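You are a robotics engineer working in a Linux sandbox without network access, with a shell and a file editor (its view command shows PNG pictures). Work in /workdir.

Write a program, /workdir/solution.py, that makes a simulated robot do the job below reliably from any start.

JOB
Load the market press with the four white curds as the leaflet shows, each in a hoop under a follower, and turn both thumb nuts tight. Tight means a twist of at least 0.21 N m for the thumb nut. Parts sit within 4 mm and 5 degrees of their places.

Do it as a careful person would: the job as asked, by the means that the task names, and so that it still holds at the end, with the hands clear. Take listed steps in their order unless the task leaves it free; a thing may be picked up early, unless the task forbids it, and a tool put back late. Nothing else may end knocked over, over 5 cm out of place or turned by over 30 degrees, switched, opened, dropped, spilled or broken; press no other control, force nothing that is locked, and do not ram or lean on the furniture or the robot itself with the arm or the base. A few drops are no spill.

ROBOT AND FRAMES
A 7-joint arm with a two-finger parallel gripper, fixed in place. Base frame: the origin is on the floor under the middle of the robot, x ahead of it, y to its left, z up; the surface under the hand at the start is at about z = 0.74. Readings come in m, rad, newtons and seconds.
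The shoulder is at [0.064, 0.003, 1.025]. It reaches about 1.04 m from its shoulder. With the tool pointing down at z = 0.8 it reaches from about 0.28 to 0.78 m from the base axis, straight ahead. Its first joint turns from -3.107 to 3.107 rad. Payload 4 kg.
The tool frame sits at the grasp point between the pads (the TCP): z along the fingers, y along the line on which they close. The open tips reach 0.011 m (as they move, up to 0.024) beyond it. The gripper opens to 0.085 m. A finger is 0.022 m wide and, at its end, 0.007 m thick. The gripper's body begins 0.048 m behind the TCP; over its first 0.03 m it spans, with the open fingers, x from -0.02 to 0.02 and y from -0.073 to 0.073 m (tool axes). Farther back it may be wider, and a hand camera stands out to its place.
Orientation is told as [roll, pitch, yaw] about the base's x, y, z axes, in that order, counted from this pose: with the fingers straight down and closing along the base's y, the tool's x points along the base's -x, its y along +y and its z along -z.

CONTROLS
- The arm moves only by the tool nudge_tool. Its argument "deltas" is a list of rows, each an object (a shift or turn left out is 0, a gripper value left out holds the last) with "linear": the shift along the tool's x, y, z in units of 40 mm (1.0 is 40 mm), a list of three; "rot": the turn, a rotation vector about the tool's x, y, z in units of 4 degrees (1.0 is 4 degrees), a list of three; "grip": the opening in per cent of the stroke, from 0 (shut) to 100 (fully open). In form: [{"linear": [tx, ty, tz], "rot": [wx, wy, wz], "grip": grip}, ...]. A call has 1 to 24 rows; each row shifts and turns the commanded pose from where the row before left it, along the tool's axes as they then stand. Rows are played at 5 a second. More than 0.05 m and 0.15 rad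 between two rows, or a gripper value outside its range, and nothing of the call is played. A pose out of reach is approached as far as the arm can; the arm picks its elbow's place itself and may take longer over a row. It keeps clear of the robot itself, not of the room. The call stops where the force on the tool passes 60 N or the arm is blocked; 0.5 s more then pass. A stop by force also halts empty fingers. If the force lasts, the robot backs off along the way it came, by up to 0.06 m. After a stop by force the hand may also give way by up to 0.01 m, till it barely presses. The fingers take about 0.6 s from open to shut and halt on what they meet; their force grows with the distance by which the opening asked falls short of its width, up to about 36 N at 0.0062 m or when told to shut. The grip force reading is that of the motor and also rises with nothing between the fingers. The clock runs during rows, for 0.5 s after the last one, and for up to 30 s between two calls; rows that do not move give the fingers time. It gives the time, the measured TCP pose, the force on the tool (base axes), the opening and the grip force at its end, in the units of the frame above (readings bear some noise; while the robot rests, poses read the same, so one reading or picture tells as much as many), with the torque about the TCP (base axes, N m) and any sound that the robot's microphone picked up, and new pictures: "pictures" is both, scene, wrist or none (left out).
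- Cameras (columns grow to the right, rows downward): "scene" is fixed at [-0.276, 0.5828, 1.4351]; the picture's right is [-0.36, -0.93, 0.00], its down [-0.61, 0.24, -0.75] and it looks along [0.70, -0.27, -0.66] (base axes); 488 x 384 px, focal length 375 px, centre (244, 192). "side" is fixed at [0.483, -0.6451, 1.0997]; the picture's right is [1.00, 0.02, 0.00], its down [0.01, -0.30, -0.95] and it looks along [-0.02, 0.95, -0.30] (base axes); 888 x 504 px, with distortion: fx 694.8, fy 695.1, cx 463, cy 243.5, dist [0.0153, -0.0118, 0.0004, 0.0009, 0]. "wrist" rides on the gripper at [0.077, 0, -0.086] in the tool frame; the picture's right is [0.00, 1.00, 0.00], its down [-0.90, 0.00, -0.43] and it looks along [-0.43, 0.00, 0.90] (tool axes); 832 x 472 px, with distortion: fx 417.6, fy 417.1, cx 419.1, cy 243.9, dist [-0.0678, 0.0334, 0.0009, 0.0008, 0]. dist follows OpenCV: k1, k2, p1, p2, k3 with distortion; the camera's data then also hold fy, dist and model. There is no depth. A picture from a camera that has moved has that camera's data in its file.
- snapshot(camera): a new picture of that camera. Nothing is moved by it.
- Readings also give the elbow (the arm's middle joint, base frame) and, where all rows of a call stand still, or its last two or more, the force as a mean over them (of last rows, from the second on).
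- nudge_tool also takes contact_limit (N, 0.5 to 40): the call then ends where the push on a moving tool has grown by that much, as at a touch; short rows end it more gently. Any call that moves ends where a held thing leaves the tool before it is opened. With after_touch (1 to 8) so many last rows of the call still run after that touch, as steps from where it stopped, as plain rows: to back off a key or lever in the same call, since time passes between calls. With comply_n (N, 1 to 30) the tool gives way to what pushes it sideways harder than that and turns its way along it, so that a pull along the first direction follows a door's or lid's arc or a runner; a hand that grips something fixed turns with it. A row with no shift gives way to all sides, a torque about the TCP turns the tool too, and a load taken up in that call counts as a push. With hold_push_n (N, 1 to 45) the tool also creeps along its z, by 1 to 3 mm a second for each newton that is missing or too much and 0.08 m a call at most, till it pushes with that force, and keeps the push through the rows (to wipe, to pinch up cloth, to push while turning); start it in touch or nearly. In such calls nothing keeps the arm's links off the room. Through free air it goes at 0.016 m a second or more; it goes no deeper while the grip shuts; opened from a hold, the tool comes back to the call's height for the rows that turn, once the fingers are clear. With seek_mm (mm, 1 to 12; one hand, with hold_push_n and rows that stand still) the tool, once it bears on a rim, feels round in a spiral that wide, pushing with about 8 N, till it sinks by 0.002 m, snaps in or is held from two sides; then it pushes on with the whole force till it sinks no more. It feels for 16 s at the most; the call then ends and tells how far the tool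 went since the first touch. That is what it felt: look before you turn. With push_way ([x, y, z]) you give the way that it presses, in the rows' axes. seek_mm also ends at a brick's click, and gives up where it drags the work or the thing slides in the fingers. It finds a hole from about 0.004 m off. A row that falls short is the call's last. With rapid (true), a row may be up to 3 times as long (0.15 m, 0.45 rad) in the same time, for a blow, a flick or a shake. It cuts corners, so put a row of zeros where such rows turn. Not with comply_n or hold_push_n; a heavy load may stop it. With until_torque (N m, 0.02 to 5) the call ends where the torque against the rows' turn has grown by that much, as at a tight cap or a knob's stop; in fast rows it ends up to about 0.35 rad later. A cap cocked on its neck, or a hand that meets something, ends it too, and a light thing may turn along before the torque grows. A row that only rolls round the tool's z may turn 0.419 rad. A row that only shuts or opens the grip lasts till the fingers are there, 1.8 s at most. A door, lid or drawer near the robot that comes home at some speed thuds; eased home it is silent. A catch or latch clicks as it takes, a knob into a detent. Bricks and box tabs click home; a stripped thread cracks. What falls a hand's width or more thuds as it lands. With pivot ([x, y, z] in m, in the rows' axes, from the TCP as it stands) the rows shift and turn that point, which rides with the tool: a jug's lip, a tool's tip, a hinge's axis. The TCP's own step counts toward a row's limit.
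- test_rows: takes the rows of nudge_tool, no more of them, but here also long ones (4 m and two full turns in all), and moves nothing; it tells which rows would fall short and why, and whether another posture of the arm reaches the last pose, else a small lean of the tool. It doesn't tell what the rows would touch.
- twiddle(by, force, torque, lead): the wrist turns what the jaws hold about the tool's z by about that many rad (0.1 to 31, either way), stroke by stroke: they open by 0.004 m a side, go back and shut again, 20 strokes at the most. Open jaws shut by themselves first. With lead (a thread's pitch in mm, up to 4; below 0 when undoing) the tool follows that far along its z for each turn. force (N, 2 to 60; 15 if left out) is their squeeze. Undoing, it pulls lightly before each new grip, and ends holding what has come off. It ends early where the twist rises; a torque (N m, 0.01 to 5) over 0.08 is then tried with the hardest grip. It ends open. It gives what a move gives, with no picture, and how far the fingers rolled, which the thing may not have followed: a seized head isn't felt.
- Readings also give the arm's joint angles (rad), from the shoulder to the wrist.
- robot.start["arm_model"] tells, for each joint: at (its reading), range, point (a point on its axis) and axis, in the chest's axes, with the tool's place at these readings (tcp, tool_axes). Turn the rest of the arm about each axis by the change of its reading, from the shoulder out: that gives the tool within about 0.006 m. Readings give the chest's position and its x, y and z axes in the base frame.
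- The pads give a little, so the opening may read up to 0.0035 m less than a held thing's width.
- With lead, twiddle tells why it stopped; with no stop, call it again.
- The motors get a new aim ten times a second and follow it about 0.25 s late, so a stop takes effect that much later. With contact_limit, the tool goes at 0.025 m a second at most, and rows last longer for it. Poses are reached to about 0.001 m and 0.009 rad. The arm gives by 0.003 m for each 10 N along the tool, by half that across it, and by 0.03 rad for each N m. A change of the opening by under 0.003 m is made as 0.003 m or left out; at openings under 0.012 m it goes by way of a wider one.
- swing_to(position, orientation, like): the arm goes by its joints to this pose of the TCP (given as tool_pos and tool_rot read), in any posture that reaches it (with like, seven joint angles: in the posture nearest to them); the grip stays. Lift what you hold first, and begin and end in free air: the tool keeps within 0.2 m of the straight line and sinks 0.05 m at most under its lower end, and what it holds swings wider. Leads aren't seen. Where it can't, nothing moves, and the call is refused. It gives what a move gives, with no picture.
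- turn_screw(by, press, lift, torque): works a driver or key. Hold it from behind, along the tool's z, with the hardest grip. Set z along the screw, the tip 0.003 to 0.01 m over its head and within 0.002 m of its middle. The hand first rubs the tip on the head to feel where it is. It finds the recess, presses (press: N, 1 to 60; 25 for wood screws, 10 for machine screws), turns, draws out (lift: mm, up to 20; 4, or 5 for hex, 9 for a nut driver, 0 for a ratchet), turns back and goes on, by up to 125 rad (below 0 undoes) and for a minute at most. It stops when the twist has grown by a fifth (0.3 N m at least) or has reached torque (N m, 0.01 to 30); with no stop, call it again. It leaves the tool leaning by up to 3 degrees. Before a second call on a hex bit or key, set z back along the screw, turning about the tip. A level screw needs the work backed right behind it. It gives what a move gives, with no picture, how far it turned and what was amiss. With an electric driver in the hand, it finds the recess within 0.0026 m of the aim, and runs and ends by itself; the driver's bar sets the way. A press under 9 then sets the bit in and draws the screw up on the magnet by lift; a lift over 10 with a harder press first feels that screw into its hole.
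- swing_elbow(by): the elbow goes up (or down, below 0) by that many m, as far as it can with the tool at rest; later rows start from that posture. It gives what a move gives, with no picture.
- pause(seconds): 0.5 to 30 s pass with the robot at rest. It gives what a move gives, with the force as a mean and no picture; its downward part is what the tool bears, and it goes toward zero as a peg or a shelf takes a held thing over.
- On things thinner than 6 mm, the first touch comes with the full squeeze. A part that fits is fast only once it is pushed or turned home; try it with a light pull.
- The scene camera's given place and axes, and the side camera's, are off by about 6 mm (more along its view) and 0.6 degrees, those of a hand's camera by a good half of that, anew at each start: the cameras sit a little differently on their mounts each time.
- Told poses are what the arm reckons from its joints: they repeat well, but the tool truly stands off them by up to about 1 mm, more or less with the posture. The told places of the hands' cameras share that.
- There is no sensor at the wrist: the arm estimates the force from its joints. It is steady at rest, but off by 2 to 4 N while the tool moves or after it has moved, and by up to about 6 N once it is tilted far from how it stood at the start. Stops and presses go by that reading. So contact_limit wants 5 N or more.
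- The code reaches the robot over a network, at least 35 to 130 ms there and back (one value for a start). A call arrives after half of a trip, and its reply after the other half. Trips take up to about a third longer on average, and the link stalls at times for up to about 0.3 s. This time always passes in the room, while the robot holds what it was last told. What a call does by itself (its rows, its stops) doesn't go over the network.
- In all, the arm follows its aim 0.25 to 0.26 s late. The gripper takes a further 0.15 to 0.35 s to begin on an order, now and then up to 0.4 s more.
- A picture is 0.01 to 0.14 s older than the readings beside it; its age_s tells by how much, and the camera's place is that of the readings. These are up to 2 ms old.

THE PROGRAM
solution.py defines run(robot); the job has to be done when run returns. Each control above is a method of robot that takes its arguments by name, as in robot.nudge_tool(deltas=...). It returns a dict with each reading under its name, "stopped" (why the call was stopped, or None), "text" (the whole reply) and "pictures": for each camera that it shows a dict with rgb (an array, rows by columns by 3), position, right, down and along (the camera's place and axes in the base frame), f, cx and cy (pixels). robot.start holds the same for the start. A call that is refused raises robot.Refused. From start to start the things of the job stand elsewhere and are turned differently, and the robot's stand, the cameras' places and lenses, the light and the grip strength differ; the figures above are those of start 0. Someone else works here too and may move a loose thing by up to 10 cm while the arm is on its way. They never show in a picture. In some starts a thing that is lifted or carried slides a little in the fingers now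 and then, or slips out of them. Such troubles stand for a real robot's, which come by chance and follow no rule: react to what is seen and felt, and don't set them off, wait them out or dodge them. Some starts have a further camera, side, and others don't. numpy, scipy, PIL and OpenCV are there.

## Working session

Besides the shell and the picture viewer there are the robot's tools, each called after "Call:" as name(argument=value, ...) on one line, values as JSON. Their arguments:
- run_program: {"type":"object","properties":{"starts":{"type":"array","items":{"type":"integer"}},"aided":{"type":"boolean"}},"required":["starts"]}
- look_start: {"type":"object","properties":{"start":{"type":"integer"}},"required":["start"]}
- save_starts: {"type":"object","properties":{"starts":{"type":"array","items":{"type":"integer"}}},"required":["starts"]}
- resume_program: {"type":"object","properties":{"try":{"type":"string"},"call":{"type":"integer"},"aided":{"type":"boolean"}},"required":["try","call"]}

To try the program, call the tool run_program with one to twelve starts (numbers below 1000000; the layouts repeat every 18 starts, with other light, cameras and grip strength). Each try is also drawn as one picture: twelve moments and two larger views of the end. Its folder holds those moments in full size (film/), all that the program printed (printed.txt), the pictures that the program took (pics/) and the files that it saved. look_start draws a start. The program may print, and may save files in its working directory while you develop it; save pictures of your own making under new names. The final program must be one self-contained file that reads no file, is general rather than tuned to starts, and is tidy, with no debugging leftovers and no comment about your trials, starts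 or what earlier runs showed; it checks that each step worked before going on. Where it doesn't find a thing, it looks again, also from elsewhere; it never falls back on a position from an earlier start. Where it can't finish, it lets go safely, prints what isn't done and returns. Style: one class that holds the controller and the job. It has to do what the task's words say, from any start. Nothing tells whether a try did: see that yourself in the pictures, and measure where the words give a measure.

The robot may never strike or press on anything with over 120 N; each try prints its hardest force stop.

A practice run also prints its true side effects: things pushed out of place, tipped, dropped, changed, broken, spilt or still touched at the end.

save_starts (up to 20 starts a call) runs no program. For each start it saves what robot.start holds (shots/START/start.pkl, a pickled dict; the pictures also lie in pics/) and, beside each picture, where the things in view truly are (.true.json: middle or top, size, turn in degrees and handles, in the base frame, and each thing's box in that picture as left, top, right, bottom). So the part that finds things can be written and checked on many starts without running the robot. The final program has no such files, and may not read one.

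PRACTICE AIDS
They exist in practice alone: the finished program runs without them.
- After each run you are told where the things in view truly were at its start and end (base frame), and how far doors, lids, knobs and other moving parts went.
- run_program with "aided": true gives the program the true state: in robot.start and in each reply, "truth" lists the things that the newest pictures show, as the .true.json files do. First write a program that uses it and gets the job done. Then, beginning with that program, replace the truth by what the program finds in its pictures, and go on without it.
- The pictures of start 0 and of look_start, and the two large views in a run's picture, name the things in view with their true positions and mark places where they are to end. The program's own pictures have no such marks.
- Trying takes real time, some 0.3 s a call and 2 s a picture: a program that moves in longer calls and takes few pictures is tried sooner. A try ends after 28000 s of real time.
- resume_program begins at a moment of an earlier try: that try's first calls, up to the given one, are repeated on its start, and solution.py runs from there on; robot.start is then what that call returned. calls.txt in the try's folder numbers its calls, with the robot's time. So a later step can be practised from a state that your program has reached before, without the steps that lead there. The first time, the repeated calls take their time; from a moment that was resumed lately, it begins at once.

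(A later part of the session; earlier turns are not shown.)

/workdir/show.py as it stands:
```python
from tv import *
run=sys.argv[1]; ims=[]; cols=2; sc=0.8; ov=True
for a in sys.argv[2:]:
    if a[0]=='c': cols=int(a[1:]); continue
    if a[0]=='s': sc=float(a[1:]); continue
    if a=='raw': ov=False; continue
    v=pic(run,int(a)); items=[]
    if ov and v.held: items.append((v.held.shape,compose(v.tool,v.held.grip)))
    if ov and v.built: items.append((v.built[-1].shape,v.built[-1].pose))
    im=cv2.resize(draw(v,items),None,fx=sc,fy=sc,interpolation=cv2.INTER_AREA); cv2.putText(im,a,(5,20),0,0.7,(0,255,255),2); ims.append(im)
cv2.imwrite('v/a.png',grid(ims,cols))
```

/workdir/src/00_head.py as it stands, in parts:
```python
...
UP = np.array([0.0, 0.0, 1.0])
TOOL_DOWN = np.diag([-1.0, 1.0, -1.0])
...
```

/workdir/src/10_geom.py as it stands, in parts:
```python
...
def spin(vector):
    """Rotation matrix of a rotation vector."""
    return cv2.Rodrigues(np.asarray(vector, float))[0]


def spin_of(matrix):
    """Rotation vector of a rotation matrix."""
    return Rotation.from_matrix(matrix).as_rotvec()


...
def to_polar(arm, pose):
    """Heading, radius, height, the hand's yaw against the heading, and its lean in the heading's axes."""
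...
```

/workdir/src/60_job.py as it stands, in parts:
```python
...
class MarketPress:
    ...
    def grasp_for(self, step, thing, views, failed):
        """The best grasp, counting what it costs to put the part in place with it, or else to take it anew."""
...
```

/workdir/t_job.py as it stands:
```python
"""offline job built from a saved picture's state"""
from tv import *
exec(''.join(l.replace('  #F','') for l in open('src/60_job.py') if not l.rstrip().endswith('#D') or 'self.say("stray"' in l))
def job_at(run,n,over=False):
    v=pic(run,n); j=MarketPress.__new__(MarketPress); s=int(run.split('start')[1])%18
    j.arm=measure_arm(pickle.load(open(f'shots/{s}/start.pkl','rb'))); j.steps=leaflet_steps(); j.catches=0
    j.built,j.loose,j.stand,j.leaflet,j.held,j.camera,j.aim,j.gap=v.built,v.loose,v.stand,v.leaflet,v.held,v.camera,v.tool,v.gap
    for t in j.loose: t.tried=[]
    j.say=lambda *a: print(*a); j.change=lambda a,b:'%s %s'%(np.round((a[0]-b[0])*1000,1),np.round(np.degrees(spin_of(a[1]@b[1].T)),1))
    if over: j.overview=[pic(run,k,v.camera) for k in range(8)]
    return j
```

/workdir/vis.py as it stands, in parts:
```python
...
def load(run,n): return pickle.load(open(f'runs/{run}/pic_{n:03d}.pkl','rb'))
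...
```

View /workdir/v/a.png

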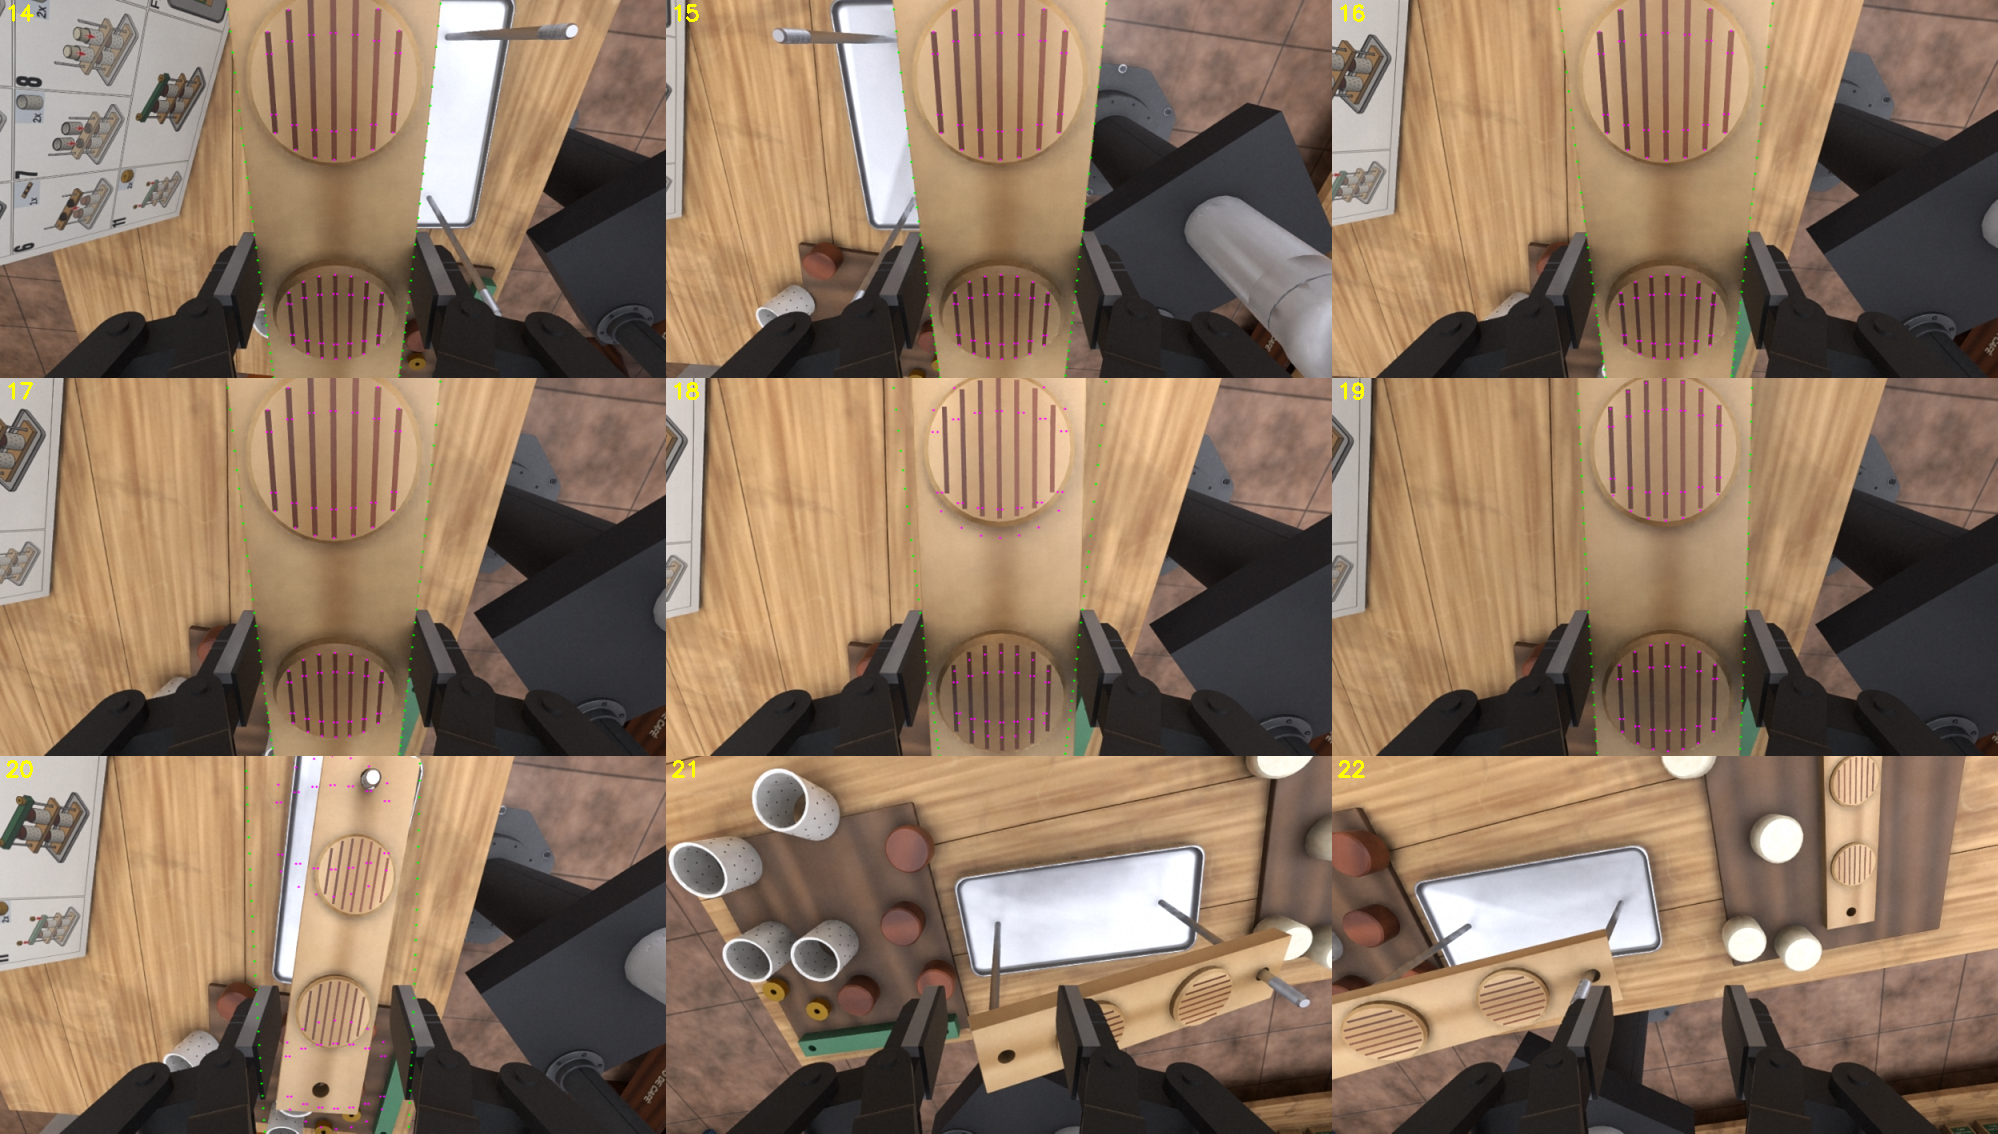

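```bash
cd /workdir && grep -n -B3 -A3 "left the tool\|slipped out" runs/026_start69/log.txt | grep -v "pic " | cut -c1-200 | head -90
```

```text
228-[315 437s] in hand [ 0. -0. -0.] [-0.  -0.1 -0. ] 0.58 [-1.071  0.13  21.793] 0.0464 24.0
229-[315 437s] release 0.05 0.0178 0.0007 [ 0.607  0.47   0.844 -0.424 -0.054 -0.13 ]
230:[316 439s] halt stopped in row 7: the held thing left the tool; the commanded pose is now the measured one [-87.1 126.6   1.3] [ 6.  -5.5 24.7] [-1.5, 0.3, 0.7] 0.0348
231-[316 439s] MISHAP the follower slipped in the fingers
233-[318 440s] in hand [-0.1  0.1  1. ] [ 0. -0.  0.] 0.19 [-1.205  0.236 22.766] 0.0348 0.0
234:[318 440s] MISHAP the follower slipped out of the fingers
237-[325 448s] placed [ 3.4 -0.6 -1.2] [-2.2 -0.3 -0. ] 0.27
--
336-[458 644s] in hand [-0.   0.   0.1] [-0.2 -0.1 -0. ] 0.95 [22.204  0.142 16.462] 0.056 23.9
337-[458 644s] release 0.16 0.0169 0.0007 [ 0.735  0.448  0.861 -1.259 -0.008 -0.002]
338:[459 647s] halt stopped in row 10: the held thing left the tool; the commanded pose is now the measured one [ 189.4 -230.3  -14.7] [-0.2  0.4 61.5] [-3.1, 1.8, 0.6] 0.0444
339-[459 647s] MISHAP the plank slipped in the fingers
341-[461 648s] in hand [ 2.6 -0.1  4.3] [-0.  12.2 -0.1] 0.21 [24.796  0.011 20.804] 0.0444 0.0
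342:[461 648s] MISHAP the plank slipped out of the fingers
345-[468 656s] placed [ 1.2 -1.4 -0.7] [-0.4  0.1  0.2] 0.26
--
478-[642 883s] in hand [-0.3  0.1  0.7] [-0. -0.  0.] 0.18 [-0.408  0.152 21.577] 0.0432 0.2
479-[649 888s] settled 0.0432 0.08333333333333333
480:[649 888s] MISHAP the curd slipped out of the fingers
483-[657 898s] placed [ 1.3 -0.1 -0.1] [ 0.2 -0.2  0. ] 0.32
--
506-[705 982s] settled 0.0435 0.8666666666666668
508-[707 983s] shut [-0.7  0.1 -0.1] [0.7 1.  0.2] 0.95
509:[708 985s] halt stopped in row 6: the held thing left the tool; the commanded pose is now the measured one [0.7 0.3 0.6] [ 0.1 -0.1 -0.1] [-2.5, 0.0, 0.6] 0.0432
510-[708 985s] MISHAP the curd slipped in the fingers
512-[710 986s] in hand [-3.   3.   7.4] [-0. -0.  0.] 0.27 [-3.714  3.065 28.225] 0.0432 0.1
513-[717 992s] settled 0.0432 0.06666666666666667
514:[717 992s] MISHAP the curd slipped out of the fingers
517-[725 1005s] placed [0.6 0.4 0. ] [ 0.5  0.3 -0. ] 0.38
```

View /workdir/runs/026_start69/film.png

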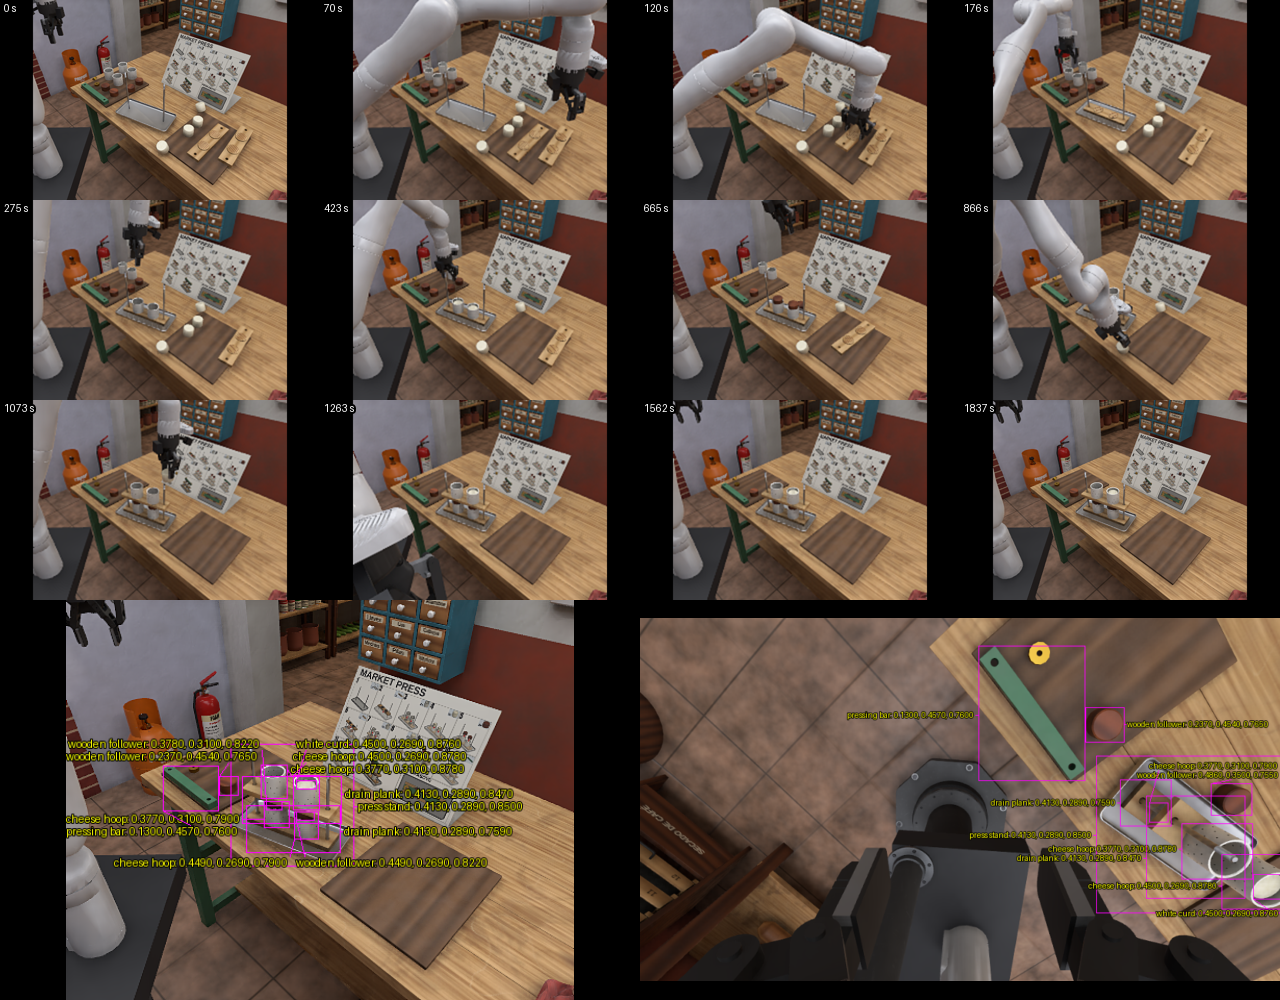

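```bash
cd /workdir && sed -n 455,545p runs/026_start69/log.txt | cut -c1-210 | awk '/pic /{printf "p%s ", $NF; next}{print}'; python3 show.py 026_start69 174 175 176 177 178 189 190 191 192 193 194 195 c4 s0.6
```

```text
p171 [606 838s] in hand [-0.  0.  0.] [-0.1  0.1  0. ] 0.73 [-2.039  0.155 21.796] 0.0557 9.1
[606 838s] miss [ 0.755  0.159 -0.629]
[607 840s] grip 0.068 0.0679 0.1
p172 p173 [613 846s] placed [ 0.7 -0.1 -1. ] [ 0.4 -0.4  0. ] 0.86
[613 846s] ==== step 10 real 1401
p174 p175 [620 857s] seen curd [487  72 766] t20 0.89
[620 857s] grasp curd 0.14 0.05 0.07 [ 0.157  0.427  0.785  0.549  0.209 -0.274] [0.    0.    0.021] [0. 0. 0.]
[622 863s] grip 0.07 0.0713 0.0
p176 [624 864s] close [0.1 0.3 0. ] [ 0.2 -0.5 -0.1] 0.87 0.83
p177 [628 870s] between [ 0.1 -0.2 -0. ] [ 0.1 -0.2 -0. ] 0.76
[629 872s] grip 0.0461 0.0461 0.1
[630 873s] grip 0.0434 0.0435 0.7
[637 879s] settled 0.0435 0.8500000000000001
p178 [639 880s] shut [-0.1  0.1 -0.1] [-0.2  0.6  0.1] 0.8
p179 [642 883s] in hand [-0.3  0.1  0.7] [-0. -0.  0.] 0.18 [-0.408  0.152 21.577] 0.0432 0.2
[649 888s] settled 0.0432 0.08333333333333333
[649 888s] MISHAP the curd slipped out of the fingers
p180 p181 [657 898s] placed [ 1.3 -0.1 -0.1] [ 0.2 -0.2  0. ] 0.32
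[657 898s] stray [ 0.4 -1.2 20.2] [20.  -0.1  1.2] 0.52
p182 p183 p184 p185 [669 915s] seen thumb nut [124 545 760] t0 0.96; bar [128 456 760] t9 0.93; follower [236 454 765] t0 0.79; thumb nut [ 95 617 757] t39 0.75; follower [484 349 755] t0 0.73; follower [-286  189  770] t92 0.58
p186 p187 p188 p189 [681 939s] seen follower [231 455 763] t17 0.99; thumb nut [123 545 760] t0 0.97; bar [126 456 760] t18 0.96; curd [683 323 766] t27 0.85; thumb nut [ 92 619 755] t42 0.74; follower [484 350 755] t0 0.64; hoop 
p190 p191 [687 955s] seen curd [683 322 767] t26 0.85
[687 955s] grasp curd 0.45 0.017 0.07 [ 0.49   0.701  0.786 -2.1   -0.449 -0.024] [0.    0.    0.021] [0. 0. 0.]
[690 966s] grip 0.07 0.0699 0.0
p192 [692 967s] close [-0.2  0.  -0.7] [-0.1 -1.3  0.5] 0.85 0.83
p193 [696 973s] between [-0.   0.2 -0. ] [-0.8 -0.4 -0.1] 0.91
[697 975s] grip 0.0461 0.0461 0.3
[698 976s] grip 0.0434 0.0435 0.7
[705 982s] settled 0.0435 0.8666666666666668
p194 [707 983s] shut [-0.7  0.1 -0.1] [0.7 1.  0.2] 0.95
[708 985s] halt stopped in row 6: the held thing left the tool; the commanded pose is now the measured one [0.7 0.3 0.6] [ 0.1 -0.1 -0.1] [-2.5, 0.0, 0.6] 0.0432
[708 985s] MISHAP the curd slipped in the fingers
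p195 [710 986s] in hand [-3.   3.   7.4] [-0. -0.  0.] 0.27 [-3.714  3.065 28.225] 0.0432 0.1
[717 992s] settled 0.0432 0.06666666666666667
[717 992s] MISHAP the curd slipped out of the fingers
p196 p197 [725 1005s] placed [0.6 0.4 0. ] [ 0.5  0.3 -0. ] 0.38
[725 1005s] stray [ 2.3  1.5 23.6] [-5.2 14.5  0.6] 0.56
p198 p199 p200 p201 [737 1021s] seen thumb nut [123 545 760] t0 1.01; bar [127 456 758] t8 0.91; curd [684 331 764] t16 0.85; thumb nut [ 91 620 753] t44 0.84; follower [235 455 765] t0 0.82; follower [485 349 755] t0 0.76; curd [
p202 p203 [743 1038s] seen curd [683 331 764] t16 0.88
[743 1038s] grasp curd 0.67 0.0138 0.07 [ 0.494  0.706  0.784 -2.244 -0.151 -0.009] [-0.002  0.     0.021] [ 0.   -0.14  0.  ]
[746 1048s] grip 0.07 0.0699 0.0
p204 [748 1049s] close [0.  0.1 0.6] [-0.5 -1.   0.2] 0.88 0.85
p205 [752 1055s] between [-0.2  0.1  0.1] [-0.2 -0.  -0. ] 0.77
[753 1056s] grip 0.0461 0.0461 0.1
[754 1058s] grip 0.0434 0.0435 0.7
[761 1063s] settled 0.0435 0.9500000000000001
p206 [763 1064s] shut [-0.6  0.4  0.6] [ 0.3  0.5 -0. ] 0.76
p207 [766 1068s] in hand [ 0.  -0.1 -0.1] [ 0.1  0.2 -0. ] 0.71 [ 0.385  0.301 21.443] 0.0435 0.7
[766 1068s] release 0.03 0.0187 0.035 [ 0.602  0.475  0.932 -0.426  0.057  0.141]
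p208 p209 [773 1079s] in hand [-0.   0.1 -0.2] [-0.   0.3 -0. ] 0.69 [ 0.383  0.388 21.285] 0.0435 0.7
[773 1079s] guide [ 0.5 -0.2  0. ] [ 0. -0.  0.] 0.86
[773 1079s] error [ 45.3 -70.6 -75. ] [ -3.8   8.  -24.4]
```

View /workdir/v/a.png

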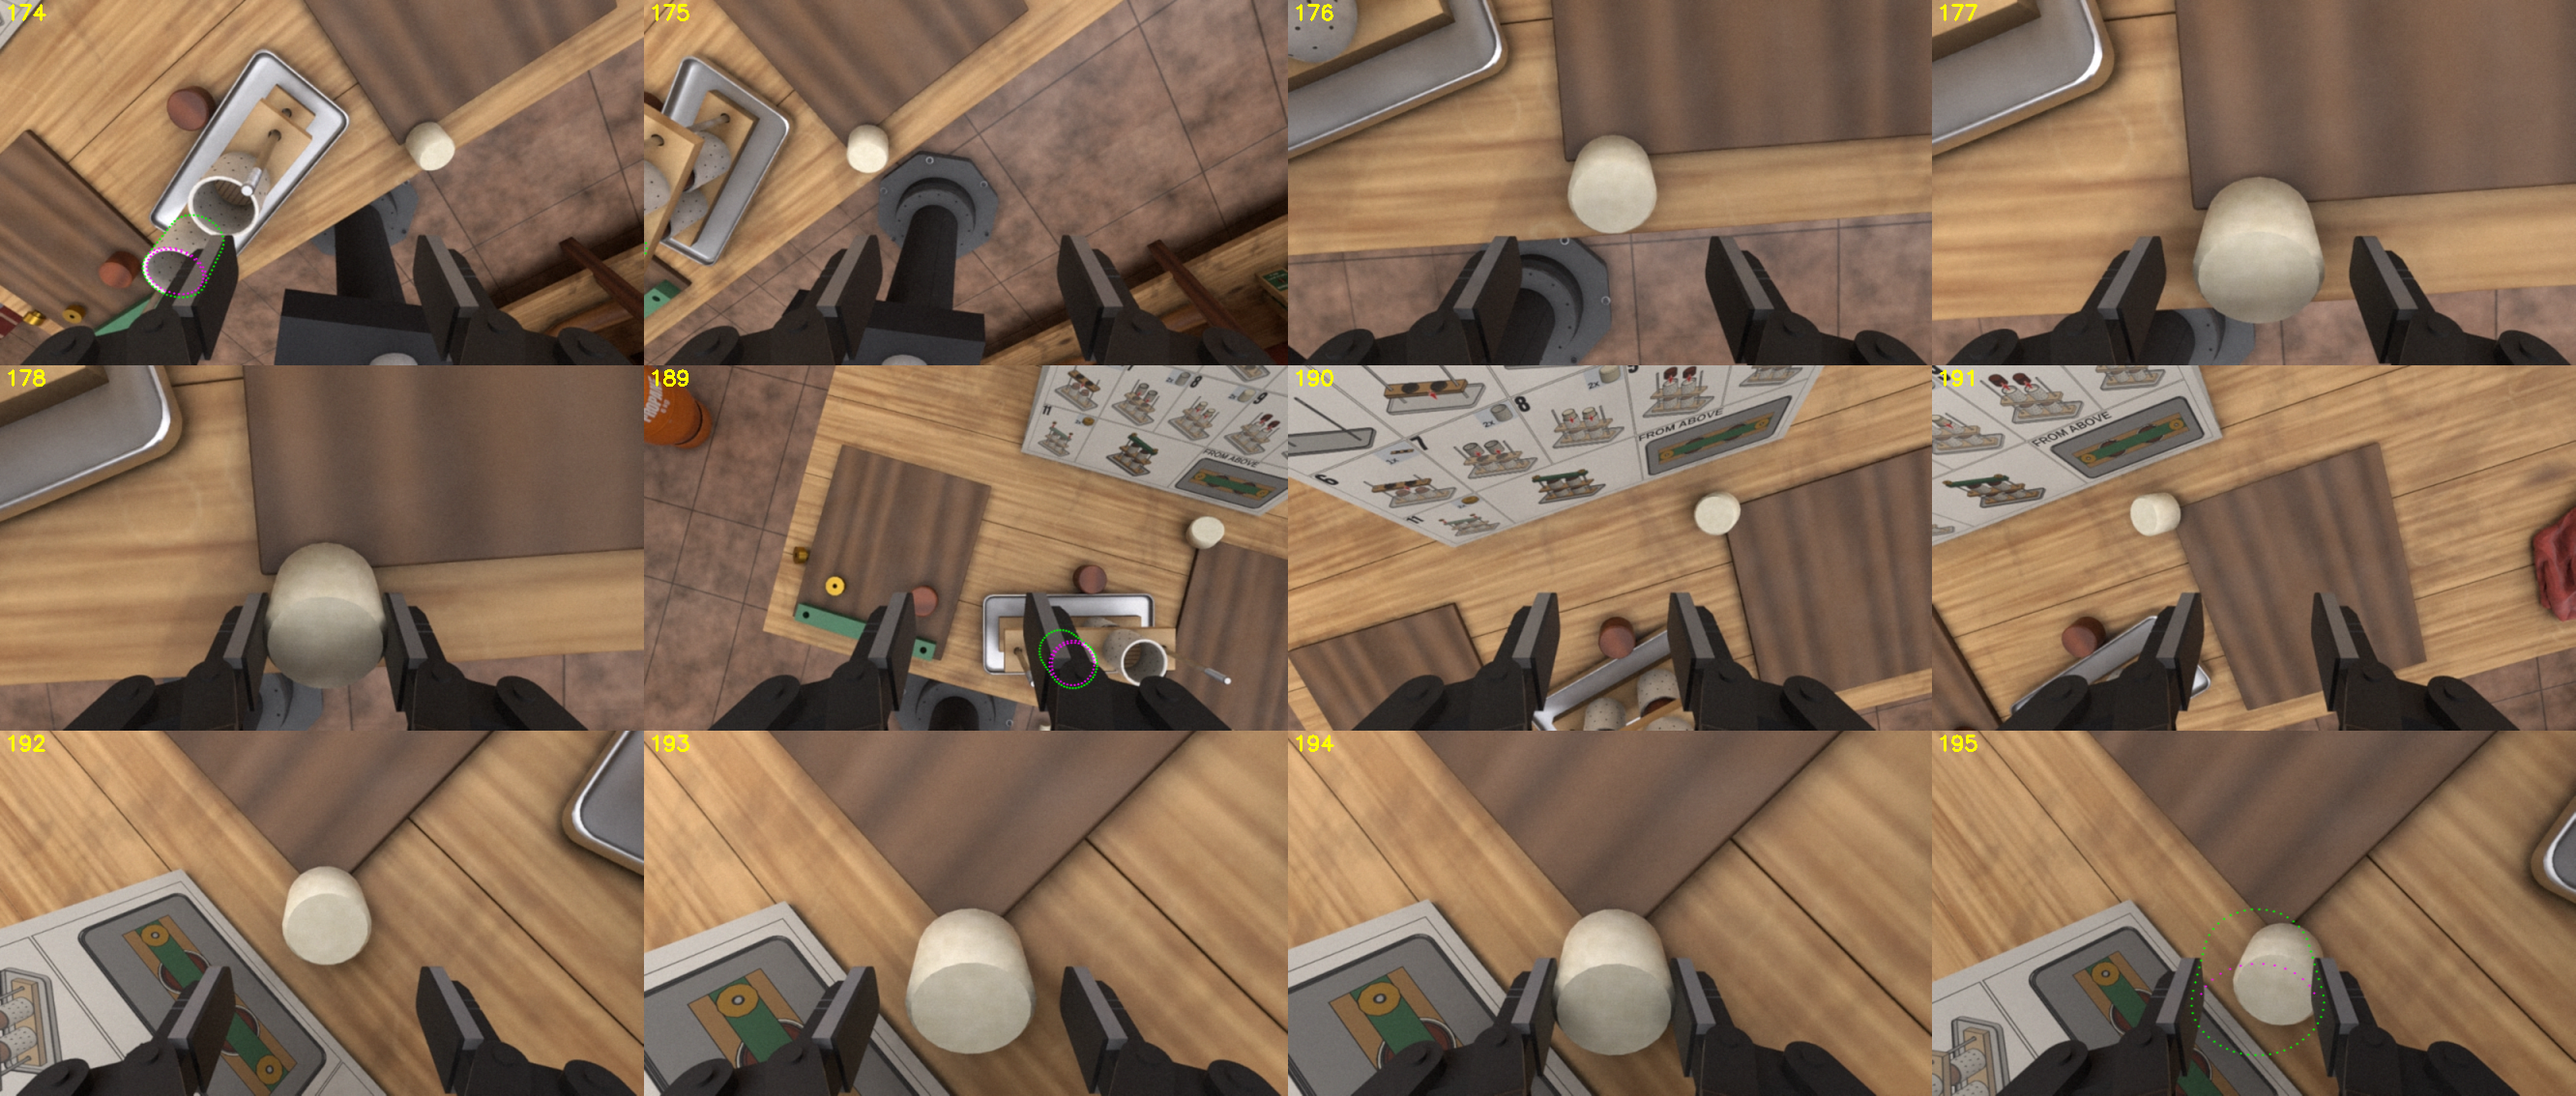

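```bash
cd /workdir && cat > sl.py <<'E'
import glob,re,sys
for f in sorted(sum((glob.glob(f'runs/{r}_start*/log.txt') for r in sys.argv[1:]),[])):
    L=open(f).read().splitlines(); out=[]; picks=0; stage='';last=''
    for i,l in enumerate(L):
        if ' shut ' in l and 'MISHAP' not in l: picks+=1; stage='lift'; 
        if '] release' in l: stage='carry'
        if '] error' in l: stage='lineup'
        m=re.search(r'in hand \[([^\]]*)\] \[([^\]]*)\] ([\d.]+)',l)
        if m:
            d=[float(x) for x in m.group(1).split()]; r=[float(x) for x in m.group(2).split()]
            nxt=' '.join(L[i+1:i+3])
            if (max(map(abs,d))>1.2 or max(map(abs,r))>2.5) and 'slipped out' not in nxt: out.append(f'slide[{name[:4]} {stage} {max(map(abs,d)):.0f}mm {max(map(abs,r)):.0f}d]')
        m=re.search(r'\] grasp (\w+)',l)
        if m: name=m.group(1)
        m=re.search(r'MISHAP the (.*) slipped out',l)
        if m: out.append(f'OUT[{m.group(1)[:5]} {stage}]')
    print(f.split('/')[1],picks,' '.join(out))
E
python3 sl.py 022 023 026
```

```text
022_start10 10 slide[foll lift 1mm 1d] slide[hoop lift 2mm 1d] slide[hoop carry 13mm 1d]
022_start11 17 slide[plan carry 4mm 4d] slide[curd lift 1mm 0d] slide[foll carry 7mm 0d]
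022_start13 2 OUT[plank carry]
022_start14 19 OUT[hoop carry] slide[plan carry 2mm 2d] slide[thum lineup 1mm 9d]
022_start15 10 
022_start17 2 OUT[plank lift] slide[plan carry 4mm 4d]
022_start34 12 
022_start39 17 
022_start4 15 slide[plan lineup 2mm 1d] slide[hoop carry 6mm 0d] slide[curd carry 5mm 0d] slide[plan lineup 3mm 4d] slide[hoop lift 1mm 0d] slide[bar carry 2mm 2d] slide[bar carry 3mm 3d]
022_start9 17 
023_start22 17 slide[curd carry 1mm 0d] slide[hoop lineup 6mm 0d] slide[hoop lineup 6mm 0d] slide[bar lineup 1mm 1d]
023_start24 17 
023_start28 17 slide[plan carry 3mm 3d] slide[curd lift 4mm 0d] slide[plan lineup 1mm 1d] slide[hoop lineup 13mm 2d]
023_start30 13 slide[curd lift 2mm 0d] OUT[curd carry] slide[curd carry 4mm 0d] OUT[curd lineup]
023_start31 17 slide[curd lift 2mm 1d]
023_start33 16 slide[plan lift 2mm 1d] slide[plan lineup 1mm 0d] slide[plan lineup 2mm 1d]
023_start35 17 slide[curd lineup 3mm 0d] slide[hoop carry 6mm 0d] slide[bar carry 1mm 0d]
023_start36 18 slide[bar carry 3mm 3d] slide[thum lineup 0mm 8d]
023_start37 17 
023_start38 18 
023_start43 17 slide[curd carry 2mm 0d] slide[bar carry 2mm 2d]
023_start52 17 slide[curd carry 3mm 2d] slide[curd lineup 3mm 0d]
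026_start33 17 
026_start35 20 slide[curd carry 6mm 2d] OUT[plank lift] slide[hoop lineup 2mm 0d] slide[curd carry 6mm 0d] OUT[follo lift] OUT[thumb lift]
026_start54 7 slide[plan lineup 6mm 14d] OUT[plank lineup] slide[plan carry 4mm 3d]
026_start56 19 slide[plan carry 3mm 3d] OUT[hoop lift] slide[curd carry 4mm 0d]
026_start57 18 slide[hoop lift 7mm 0d] slide[hoop carry 1mm 0d] slide[curd carry 5mm 0d] slide[curd carry 3mm 0d] slide[curd lift 1mm 0d] slide[bar carry 3mm 3d] OUT[thumb carry]
026_start59 19 slide[plan carry 2mm 2d] slide[plan carry 5mm 4d] OUT[follo lift] slide[bar carry 3mm 4d] slide[thum carry 4mm 0d] OUT[thumb lift]
026_start62 17 slide[curd lift 2mm 0d] slide[curd lineup 4mm 0d]
026_start63 17 slide[bar carry 1mm 1d]
026_start66 17 slide[curd carry 6mm 0d]
026_start68 19 OUT[plank lift] slide[hoop carry 7mm 2d] slide[hoop carry 4mm 0d] slide[hoop lift 4mm 6d] slide[hoop lineup 7mm 0d] slide[hoop lineup 6mm 9d] slide[hoop lineup 6mm 0d] slide[hoop lineup 4mm 11d] OUT[thumb lift]
026_start69 15 OUT[follo carry] OUT[plank carry] OUT[curd lift] OUT[curd lift]
026_start71 17 
```

```bash
cd /workdir && grep -n "MISHAP\|==== " runs/026_start68/log.txt | cut -c1-120; awk '/==== step 15/{f=1} f' runs/026_start68/log.txt | cut -c1-250 | awk '/pic /{printf "p%s ", $NF; next}{print}' | head -90
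```

```text
11:[26 41s] ==== step 0 real 90
25:[46 93s] MISHAP the plank slipped in the fingers
28:[48 94s] MISHAP the plank slipped out of the fingers
74:[115 203s] ==== step 1 real 325
111:[160 260s] ==== step 2 real 431
148:[204 317s] ==== step 3 real 530
187:[257 380s] ==== step 4 real 642
227:[316 445s] ==== step 5 real 744
264:[361 503s] ==== step 6 real 833
301:[405 558s] ==== step 7 real 920
338:[452 621s] ==== step 8 real 1016
375:[497 675s] ==== step 9 real 1107
408:[534 722s] MISHAP the hoop caught on its way down
429:[554 744s] MISHAP the hoop caught on its way down
433:[561 757s] MISHAP the hoop had to be set down for a new hold
470:[608 818s] ==== step 10 real 1375
510:[667 882s] ==== step 11 real 1494
550:[726 948s] ==== step 12 real 1603
587:[771 1000s] ==== step 13 real 1693
624:[815 1052s] ==== step 14 real 1793
661:[860 1106s] ==== step 15 real 1896
675:[878 1131s] MISHAP the thumb nut slipped in the fingers
678:[880 1132s] MISHAP the thumb nut slipped out of the fingers
724:[946 1220s] ==== step 16 real 2076
728:[952 1228s] MISHAP the hand does not get at the thumb nut
732:[959 1236s] MISHAP the hand does not get at the thumb nut
736:[966 1244s] MISHAP the hand does not get at the thumb nut
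740:[973 1252s] MISHAP the hand does not get at the thumb nut
744:[980 1260s] MISHAP the hand does not get at the thumb nut
748:[987 1269s] MISHAP the hand does not get at the thumb nut
752:[994 1277s] MISHAP the hand does not get at the thumb nut
756:[1001 1285s] MISHAP the hand does not get at the thumb nut
760:[1008 1292s] MISHAP the hand does not get at the thumb nut
764:[1015 1300s] MISHAP the hand does not get at the thumb nut
[860 1106s] ==== step 15 real 1896
p233 p234 [866 1114s] seen thumb nut [404 454 760] t0 0.91; thumb nut [398 409 760] t0 0.90
[866 1114s] grasp thumb nut 0.0 0.0128 0.054000000000000006 [ 0.88   0.53   0.779 -0.007  0.     0.   ] [0.    0.    0.018] [0. 0. 0.]
[868 1120s] grip 0.054 0.0538 0.2
p235 [870 1121s] close [-0.1 -0.2  0. ] [-0.  0.  0.] 0.92 0.92
p236 [874 1126s] between [ 0.1 -0.4 -0.3] [0.1 0.  0. ] 0.95
[875 1128s] grip 0.018 0.0293 42.7
p237 [877 1129s] shut [-0.9  0.3 -0.4] [ 0.3  0.2 -0.1] 0.95
[878 1131s] halt stopped in row 6: the held thing left the tool; the commanded pose is now the measured one [-0.3 -1.  -0.3] [ 0.1 -0.1 -0. ] [-0.1, -0.9, -3.9] 0.0179
[878 1131s] MISHAP the thumb nut slipped in the fingers
p238 [880 1132s] in hand [-0.  -0.   0.3] [ 0. -0. -0.] 0.09 [-0.932  0.262 18.313] 0.0179 0.1
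[880 1132s] MISHAP the thumb nut slipped out of the fingers
p239 p240 [889 1145s] placed [-2.3  0.2  0.4] [-0.1 -1.   0. ] 0.12
[889 1145s] stray [-2.3 -0.7  3. ] [-4.7  7.4  0.2] 0.03
p241 p242 p243 p244 [901 1162s] seen thumb nut [404 455 760] t0 0.97; thumb nut [397 386 763] t93 0.67
p245 p246 [908 1176s] seen thumb nut [404 454 760] t0 0.91; thumb nut [397 383 764] t90 0.65
[908 1176s] grasp thumb nut 0.0 0.0351 0.054000000000000006 [ 0.923  0.57   0.779 -0.04   0.     0.   ] [0.    0.    0.018] [0. 0. 0.]
[910 1181s] grip 0.054 0.0538 0.0
p247 [912 1182s] close [ 0.2 -0.4 -0.1] [-0. -0.  0.] 0.93 0.95
p248 [916 1188s] between [-0.2 -0.6 -0.1] [ 0.1 -0.  -0. ] 0.96
[917 1190s] grip 0.018 0.03 42.9
p249 [919 1191s] shut [-0.4  0.2 -0.5] [-0.   0.3 -0.3] 0.98
p250 [922 1194s] in hand [-0. -0.  0.] [-0.   0.1  0. ] 1.0 [-0.358  0.23  17.902] 0.03 43.1
[922 1194s] release 0.0 0.05 0.0007 [-0.201  0.306  0.981 -0.02   0.002  0.007]
p251 p252 [928 1203s] in hand [ 0.  -0.   0.1] [ 0.  -0.2  0. ] 0.93 [-0.357  0.208 17.982] 0.0293 42.9
[928 1203s] stand [ 0.1 -0.1  0.2] [-0.   0.   0.3] 0.85
[928 1203s] error [ 27.2 116.8 -50.5] [-0.5 -0.1  0.1]
p253 [932 1207s] in hand [-0.   0.  -0.1] [-0.  -0.1 -0. ] 0.92 [-0.357  0.245 17.928] 0.0293 42.8
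[932 1207s] stand [-0.   0.1 -0.1] [ 0.  0. -0.] 0.84
[932 1207s] error [ -0.6   0.3 -11.5] [-0.  -0.2 -0. ]
p254 [935 1210s] in hand [-0. -0.  0.] [-0.  -0.1 -0. ] 0.91 [-0.358  0.225 17.953] 0.0293 42.8
[935 1210s] stand [-0.   0.1 -0.1] [ 0.  0. -0.] 0.83
[935 1210s] error [-0.  -0.2 -0.2] [ 0.4 -0.  -0. ]
[937 1212s] lowered True [-0.2 -0.8 -0.2] [ 0.4 -0.  -0. ] [0.2, 0.0, -0.5]
p255 [939 1213s] in hand [ 0. -0. -0.] [ 0. -0. -0.] 0.93 [-0.358  0.206 17.917] 0.0293 43.1
[939 1213s] miss [-0.11   0.19   0.148]
[940 1214s] grip 0.042 0.0425 0.0
p256 p257 [946 1220s] placed [-0.5 -0.1 -0.7] [0.6 1.3 0.1] 0.95
[946 1220s] ==== step 16 real 2076
p258 p259 [952 1228s] seen thumb nut [397 383 764] t89 0.73
[952 1228s] MISHAP the hand does not get at the thumb nut
p260 p261 [959 1236s] seen thumb nut [397 383 763] t88 0.74
[959 1236s] MISHAP the hand does not get at the thumb nut
p262 p263 [966 1244s] seen thumb nut [397 383 763] t92 0.74
[966 1244s] MISHAP the hand does not get at the thumb nut
p264 p265 [973 1252s] seen thumb nut [397 383 763] t89 0.75
[973 1252s] MISHAP the hand does not get at the thumb nut
p266 p267 [980 1260s] seen thumb nut [397 383 763] t89 0.73
[980 1260s] MISHAP the hand does not get at the thumb nut
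p268 p269 [987 1269s] seen thumb nut [397 383 764] t89 0.73
[987 1269s] MISHAP the hand does not get at the thumb nut
p270 p271 [994 1277s] seen thumb nut [397 383 763] t88 0.74
[994 1277s] MISHAP the hand does not get at the thumb nut
p272 p273 [1001 1285s] seen thumb nut [397 383 763] t89 0.73
[1001 1285s] MISHAP the hand does not get at the thumb nut
p274 p275 [1008 1292s] seen thumb nut [397 383 763] t89 0.74
[1008 1292s] MISHAP the hand does not get at the thumb nut
p276 p277 [1015 1300s] seen thumb nut [397 383 763] t88 0.75
[1015 1300s] MISHAP the hand does not get at the thumb nut
[1015 1300s] GAVE UP Traceback (most recent call last):
  File "solution.py", line 1589, in run
    self.insist(10, self.build, step)
    ~~~~~~~~~~~^^^^^^^^^^^^^^^^^^^^^^
  File "solution.py", line 1545, in insist
    return work(*arguments)
  File "solution.py", line 1565, in build
    self.pick(step, *self.find(step))
    ~~~~~~~~~^^^^^^^^^^^^^^^^^^^^^^^^
  File "solution.py", line 1251, in pick
    grasp = self.approach(step, thing, views)
  File "solution.py", line 1229, in approach
    raise RuntimeError(f"the hand does not get at the {shape.name}")
RuntimeError: the hand does not get at the thumb nut

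[1016 1302s] end real 2203
```

View /workdir/runs/026_start68/film.png

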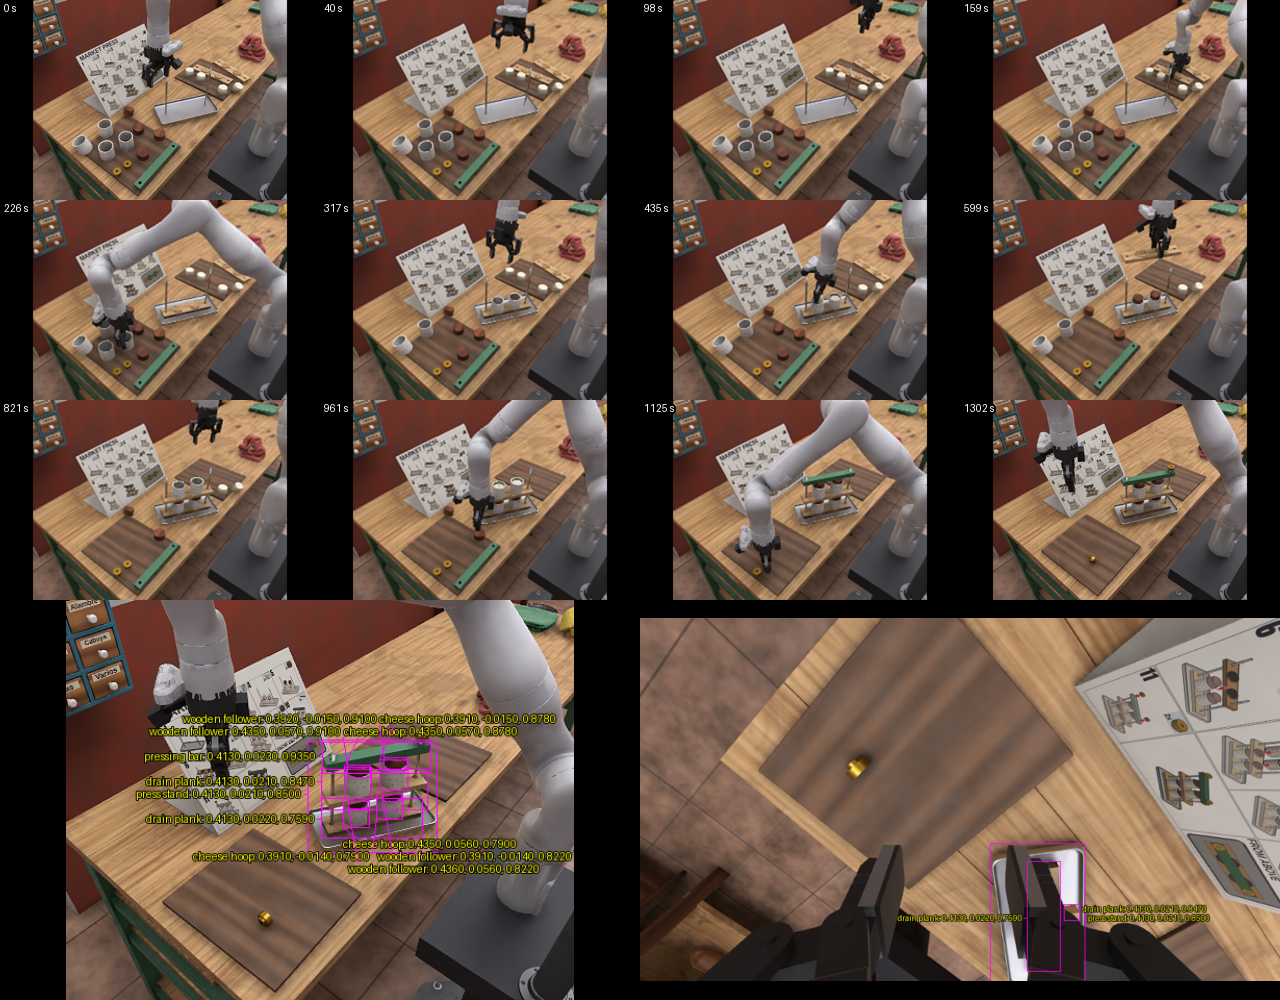

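```bash
cd /workdir && cat > sl2.py <<'E'
import glob,re,sys,pickle,numpy as np
for f in sorted(sum((glob.glob(f'runs/{r}_start*/log.txt') for r in sys.argv[1:]),[])):
    L=open(f).read().splitlines()
    for i,l in enumerate(L):
        m=re.search(r'MISHAP the (.*) slipped out',l)
        if m:
            name=m.group(1)
            pn=[int(x.split()[-1]) for x in L[:i] if '] pic ' in x][-1]
            d=pickle.load(open(f.replace('log.txt','pic_%03d.pkl'%pn),'rb'))
            o=d['state']['held']['origin'][0] if d['state']['held'] and 'origin' in d['state']['held'] else np.zeros(3)
            seen=[x for x in L[i:] if '] seen' in x][:2]
            print(f.split('/')[1],name,'from',np.round(o*1000).astype(int),'lost at',np.round(d['state']['aim'][0]*1000).astype(int),'p',pn)
            for s in seen[:1]: print('     ',[t.strip() for t in s.split('seen')[1].split(';') if name in t])
E
python3 sl2.py 022 023 026
cat > t_q.py <<'E'
from t_job import *
import time
j=job_at('026_start68',260,over=True)
j.loose=[]
for k,z,rots in ((1,.778,[[np.pi/2,0,0]]),(3,.773,[[np.pi/2,0,0]]),(5,.7735,[[np.pi/2,0,0]]),(16,.7638,[[np.pi/2,0,0]]),(14,.764,[[np.pi/2,0,0]]),(0,.778,[[np.pi/2,0,0]]),(0,.763,[[np.pi,0,0]])):
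  step=j.steps[k]
  keep=j.built; j.built=keep[:k]
  for yaw in (0,0.8,1.6,2.4):
    t=Record(shape=step.shape,pose=(np.array([.397,.383,z]),spin(yaw*UP)@spin(rots[0])),tried=[],score=1)
    t0=time.time(); g=j.grasp_for(step,t,j.overview,[])
    print(step.shape.name,yaw,round(time.time()-t0,1), g and (round(g.cost,2),g.opening,np.round(to_polar(j.arm,g.tool),2),np.round(g.hold[0],4),np.round(spin_of(TOOL_DOWN@g.hold[1]),2)))
  j.built=keep
E
python3 t_q.py
```

```text
022_start13 plank from [0 0 0] lost at [596  92 933] p 17
      ['plank [614 108 757] t0 0.81']
022_start14 hoop from [0 0 0] lost at [473 345 963] p 27
      ['hoop [474 346 777] t0 0.98', 'hoop [494 424 777] t0 0.94']
022_start17 plank from [0 0 0] lost at [672 174 806] p 13
      []
023_start30 curd from [ 352 -316  765] lost at [ 569  -20 1040] p 162
      []
023_start30 curd from [539 165 768] lost at [547 -98 970] p 281
026_start35 plank from [778 119 757] lost at [766 100 808] p 104
      []
026_start35 follower from [198 612 765] lost at [198 613 825] p 186
      ['follower [198 614 765] t0 0.80', 'follower [367 663 765] t0 0.78']
026_start35 thumb nut from [138 646 760] lost at [138 647 829] p 237
      ['thumb nut [142 654 750] t0 0.70']
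026_start54 plank from [747 -26 757] lost at [ 417  263 1043] p 20
      []
026_start56 hoop from [581 385 777] lost at [581 386 842] p 130
      []
026_start57 thumb nut from [370 294 760] lost at [ 370  295 1022] p 224
      ['thumb nut [367 295 760] t0 0.93']
026_start59 follower from [333 575 765] lost at [333 575 823] p 190
      ['follower [334 575 765] t0 0.79']
026_start59 thumb nut from [ 47 544 760] lost at [ 45 545 823] p 241
      ['thumb nut [ 45 545 760] t0 1.02', 'thumb nut [164 644 760] t53 0.59']
026_start68 plank from [ 461 -292  757] lost at [ 437 -292  819] p 13
      ['plank [ 458 -292  757] t0 0.70', 'plank [ 397 -396  757] t0 0.66']
026_start68 thumb nut from [398 408 760] lost at [398 408 828] p 238
      ['thumb nut [404 455 760] t0 0.97', 'thumb nut [397 386 763] t93 0.67']
026_start69 follower from [323 494 765] lost at [ 323  491 1041] p 85
      ['follower [181 507 765] t0 0.83', 'follower [236 454 765] t0 0.80', 'follower [484 349 755] t0 0.74', 'follower [366 562 765] t0 0.71', 'follower [-285  189  770] t89 0.59']
026_start69 plank from [794  88 757] lost at [ 676  154 1046] p 128
      ['plank [711 134 757] t0 0.82']
026_start69 curd from [487  72 766] lost at [482  67 835] p 179
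      []
026_start69 curd from [683 323 767] lost at [679 330 836] p 195
      ['curd [684 331 764] t16 0.85', 'curd [ 31 291 767] t19 0.66', 'curd [ 223 -206  768] t90 0.58']
hoop 0 0.3 (np.float64(2.48), np.float64(0.08000000000000002), array([ 0.82,  0.5 ,  0.79,  0.6 ,  0.74, -0.4 ]), array([-0.01,  0.  ,  0.02]), array([ 0.  , -0.79,  0.  ]))
hoop 0.8 0.1 (np.float64(1.44), np.float64(0.08000000000000002), array([0.81, 0.51, 0.78, 1.47, 0.96, 0.11]), array([-0.01,  0.  ,  0.02]), array([ 0.  , -0.61,  0.  ]))
hoop 1.6 0.1 (np.float64(1.99), np.float64(0.08000000000000002), array([ 0.88,  0.5 ,  0.79, -0.7 , -0.78, -0.32]), array([-0.01,  0.  ,  0.02]), array([ 0.  , -0.79,  0.  ]))
hoop 2.4 0.1 None
curd 0 0.2 (np.float64(3.77), np.float64(0.07), array([ 0.87,  0.52,  0.78,  0.67, -0.7 ,  0.44]), array([0.01, 0.  , 0.02]), array([0.  , 0.79, 0.  ]))
curd 0.8 0.1 (np.float64(1.44), np.float64(0.07), array([0.81, 0.51, 0.78, 1.47, 0.96, 0.1 ]), array([-0.01,  0.  ,  0.02]), array([ 0.  , -0.61,  0.  ]))
curd 1.6 0.1 (np.float64(2.84), np.float64(0.07), array([ 0.88,  0.5 ,  0.78, -0.82, -0.76, -0.33]), array([-0.01,  0.  ,  0.02]), array([ 0.  , -0.79,  0.  ]))
curd 2.4 0.2 None
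follower 0 0.2 (np.float64(3.78), np.float64(0.07100000000000001), array([ 0.88,  0.52,  0.78,  0.67, -0.7 ,  0.45]), array([0.01, 0.  , 0.02]), array([0.  , 0.79, 0.  ]))
follower 0.8 0.1 (np.float64(1.44), np.float64(0.07100000000000001), array([0.81, 0.51, 0.78, 1.47, 0.96, 0.11]), array([-0.01,  0.  ,  0.02]), array([ 0.  , -0.61,  0.  ]))
follower 1.6 0.1 (np.float64(2.0), np.float64(0.07100000000000001), array([ 0.88,  0.5 ,  0.78, -0.7 , -0.78, -0.32]), array([-0.01,  0.  ,  0.02]), array([ 0.  , -0.79,  0.  ]))
follower 2.4 0.1 None
thumb nut 0 0.2 None
thumb nut 0.8 0.2 (np.float64(6.4), np.float64(0.054000000000000006), array([ 0.88,  0.52,  0.77, -1.51, -0.77,  0.34]), array([-0.01,  0.  ,  0.02]), array([ 0.  , -0.79,  0.  ]))
thumb nut 1.6 0.2 (np.float64(7.7), np.float64(0.054000000000000006), array([ 0.87,  0.5 ,  0.77, -0.93, -0.73, -0.34]), array([-0.01,  0.  ,  0.01]), array([ 0.  , -0.79,  0.  ]))
thumb nut 2.4 0.1 None
bar 0 0.0 None
bar 0.8 0.0 None
bar 1.6 0.0 None
bar 2.4 0.0 None
plank 0 0.0 None
plank 0.8 0.0 None
plank 1.6 0.0 None
plank 2.4 0.0 None
plank 0 0.0 None
plank 0.8 0.0 None
plank 1.6 0.0 None
plank 2.4 0.0 None
```

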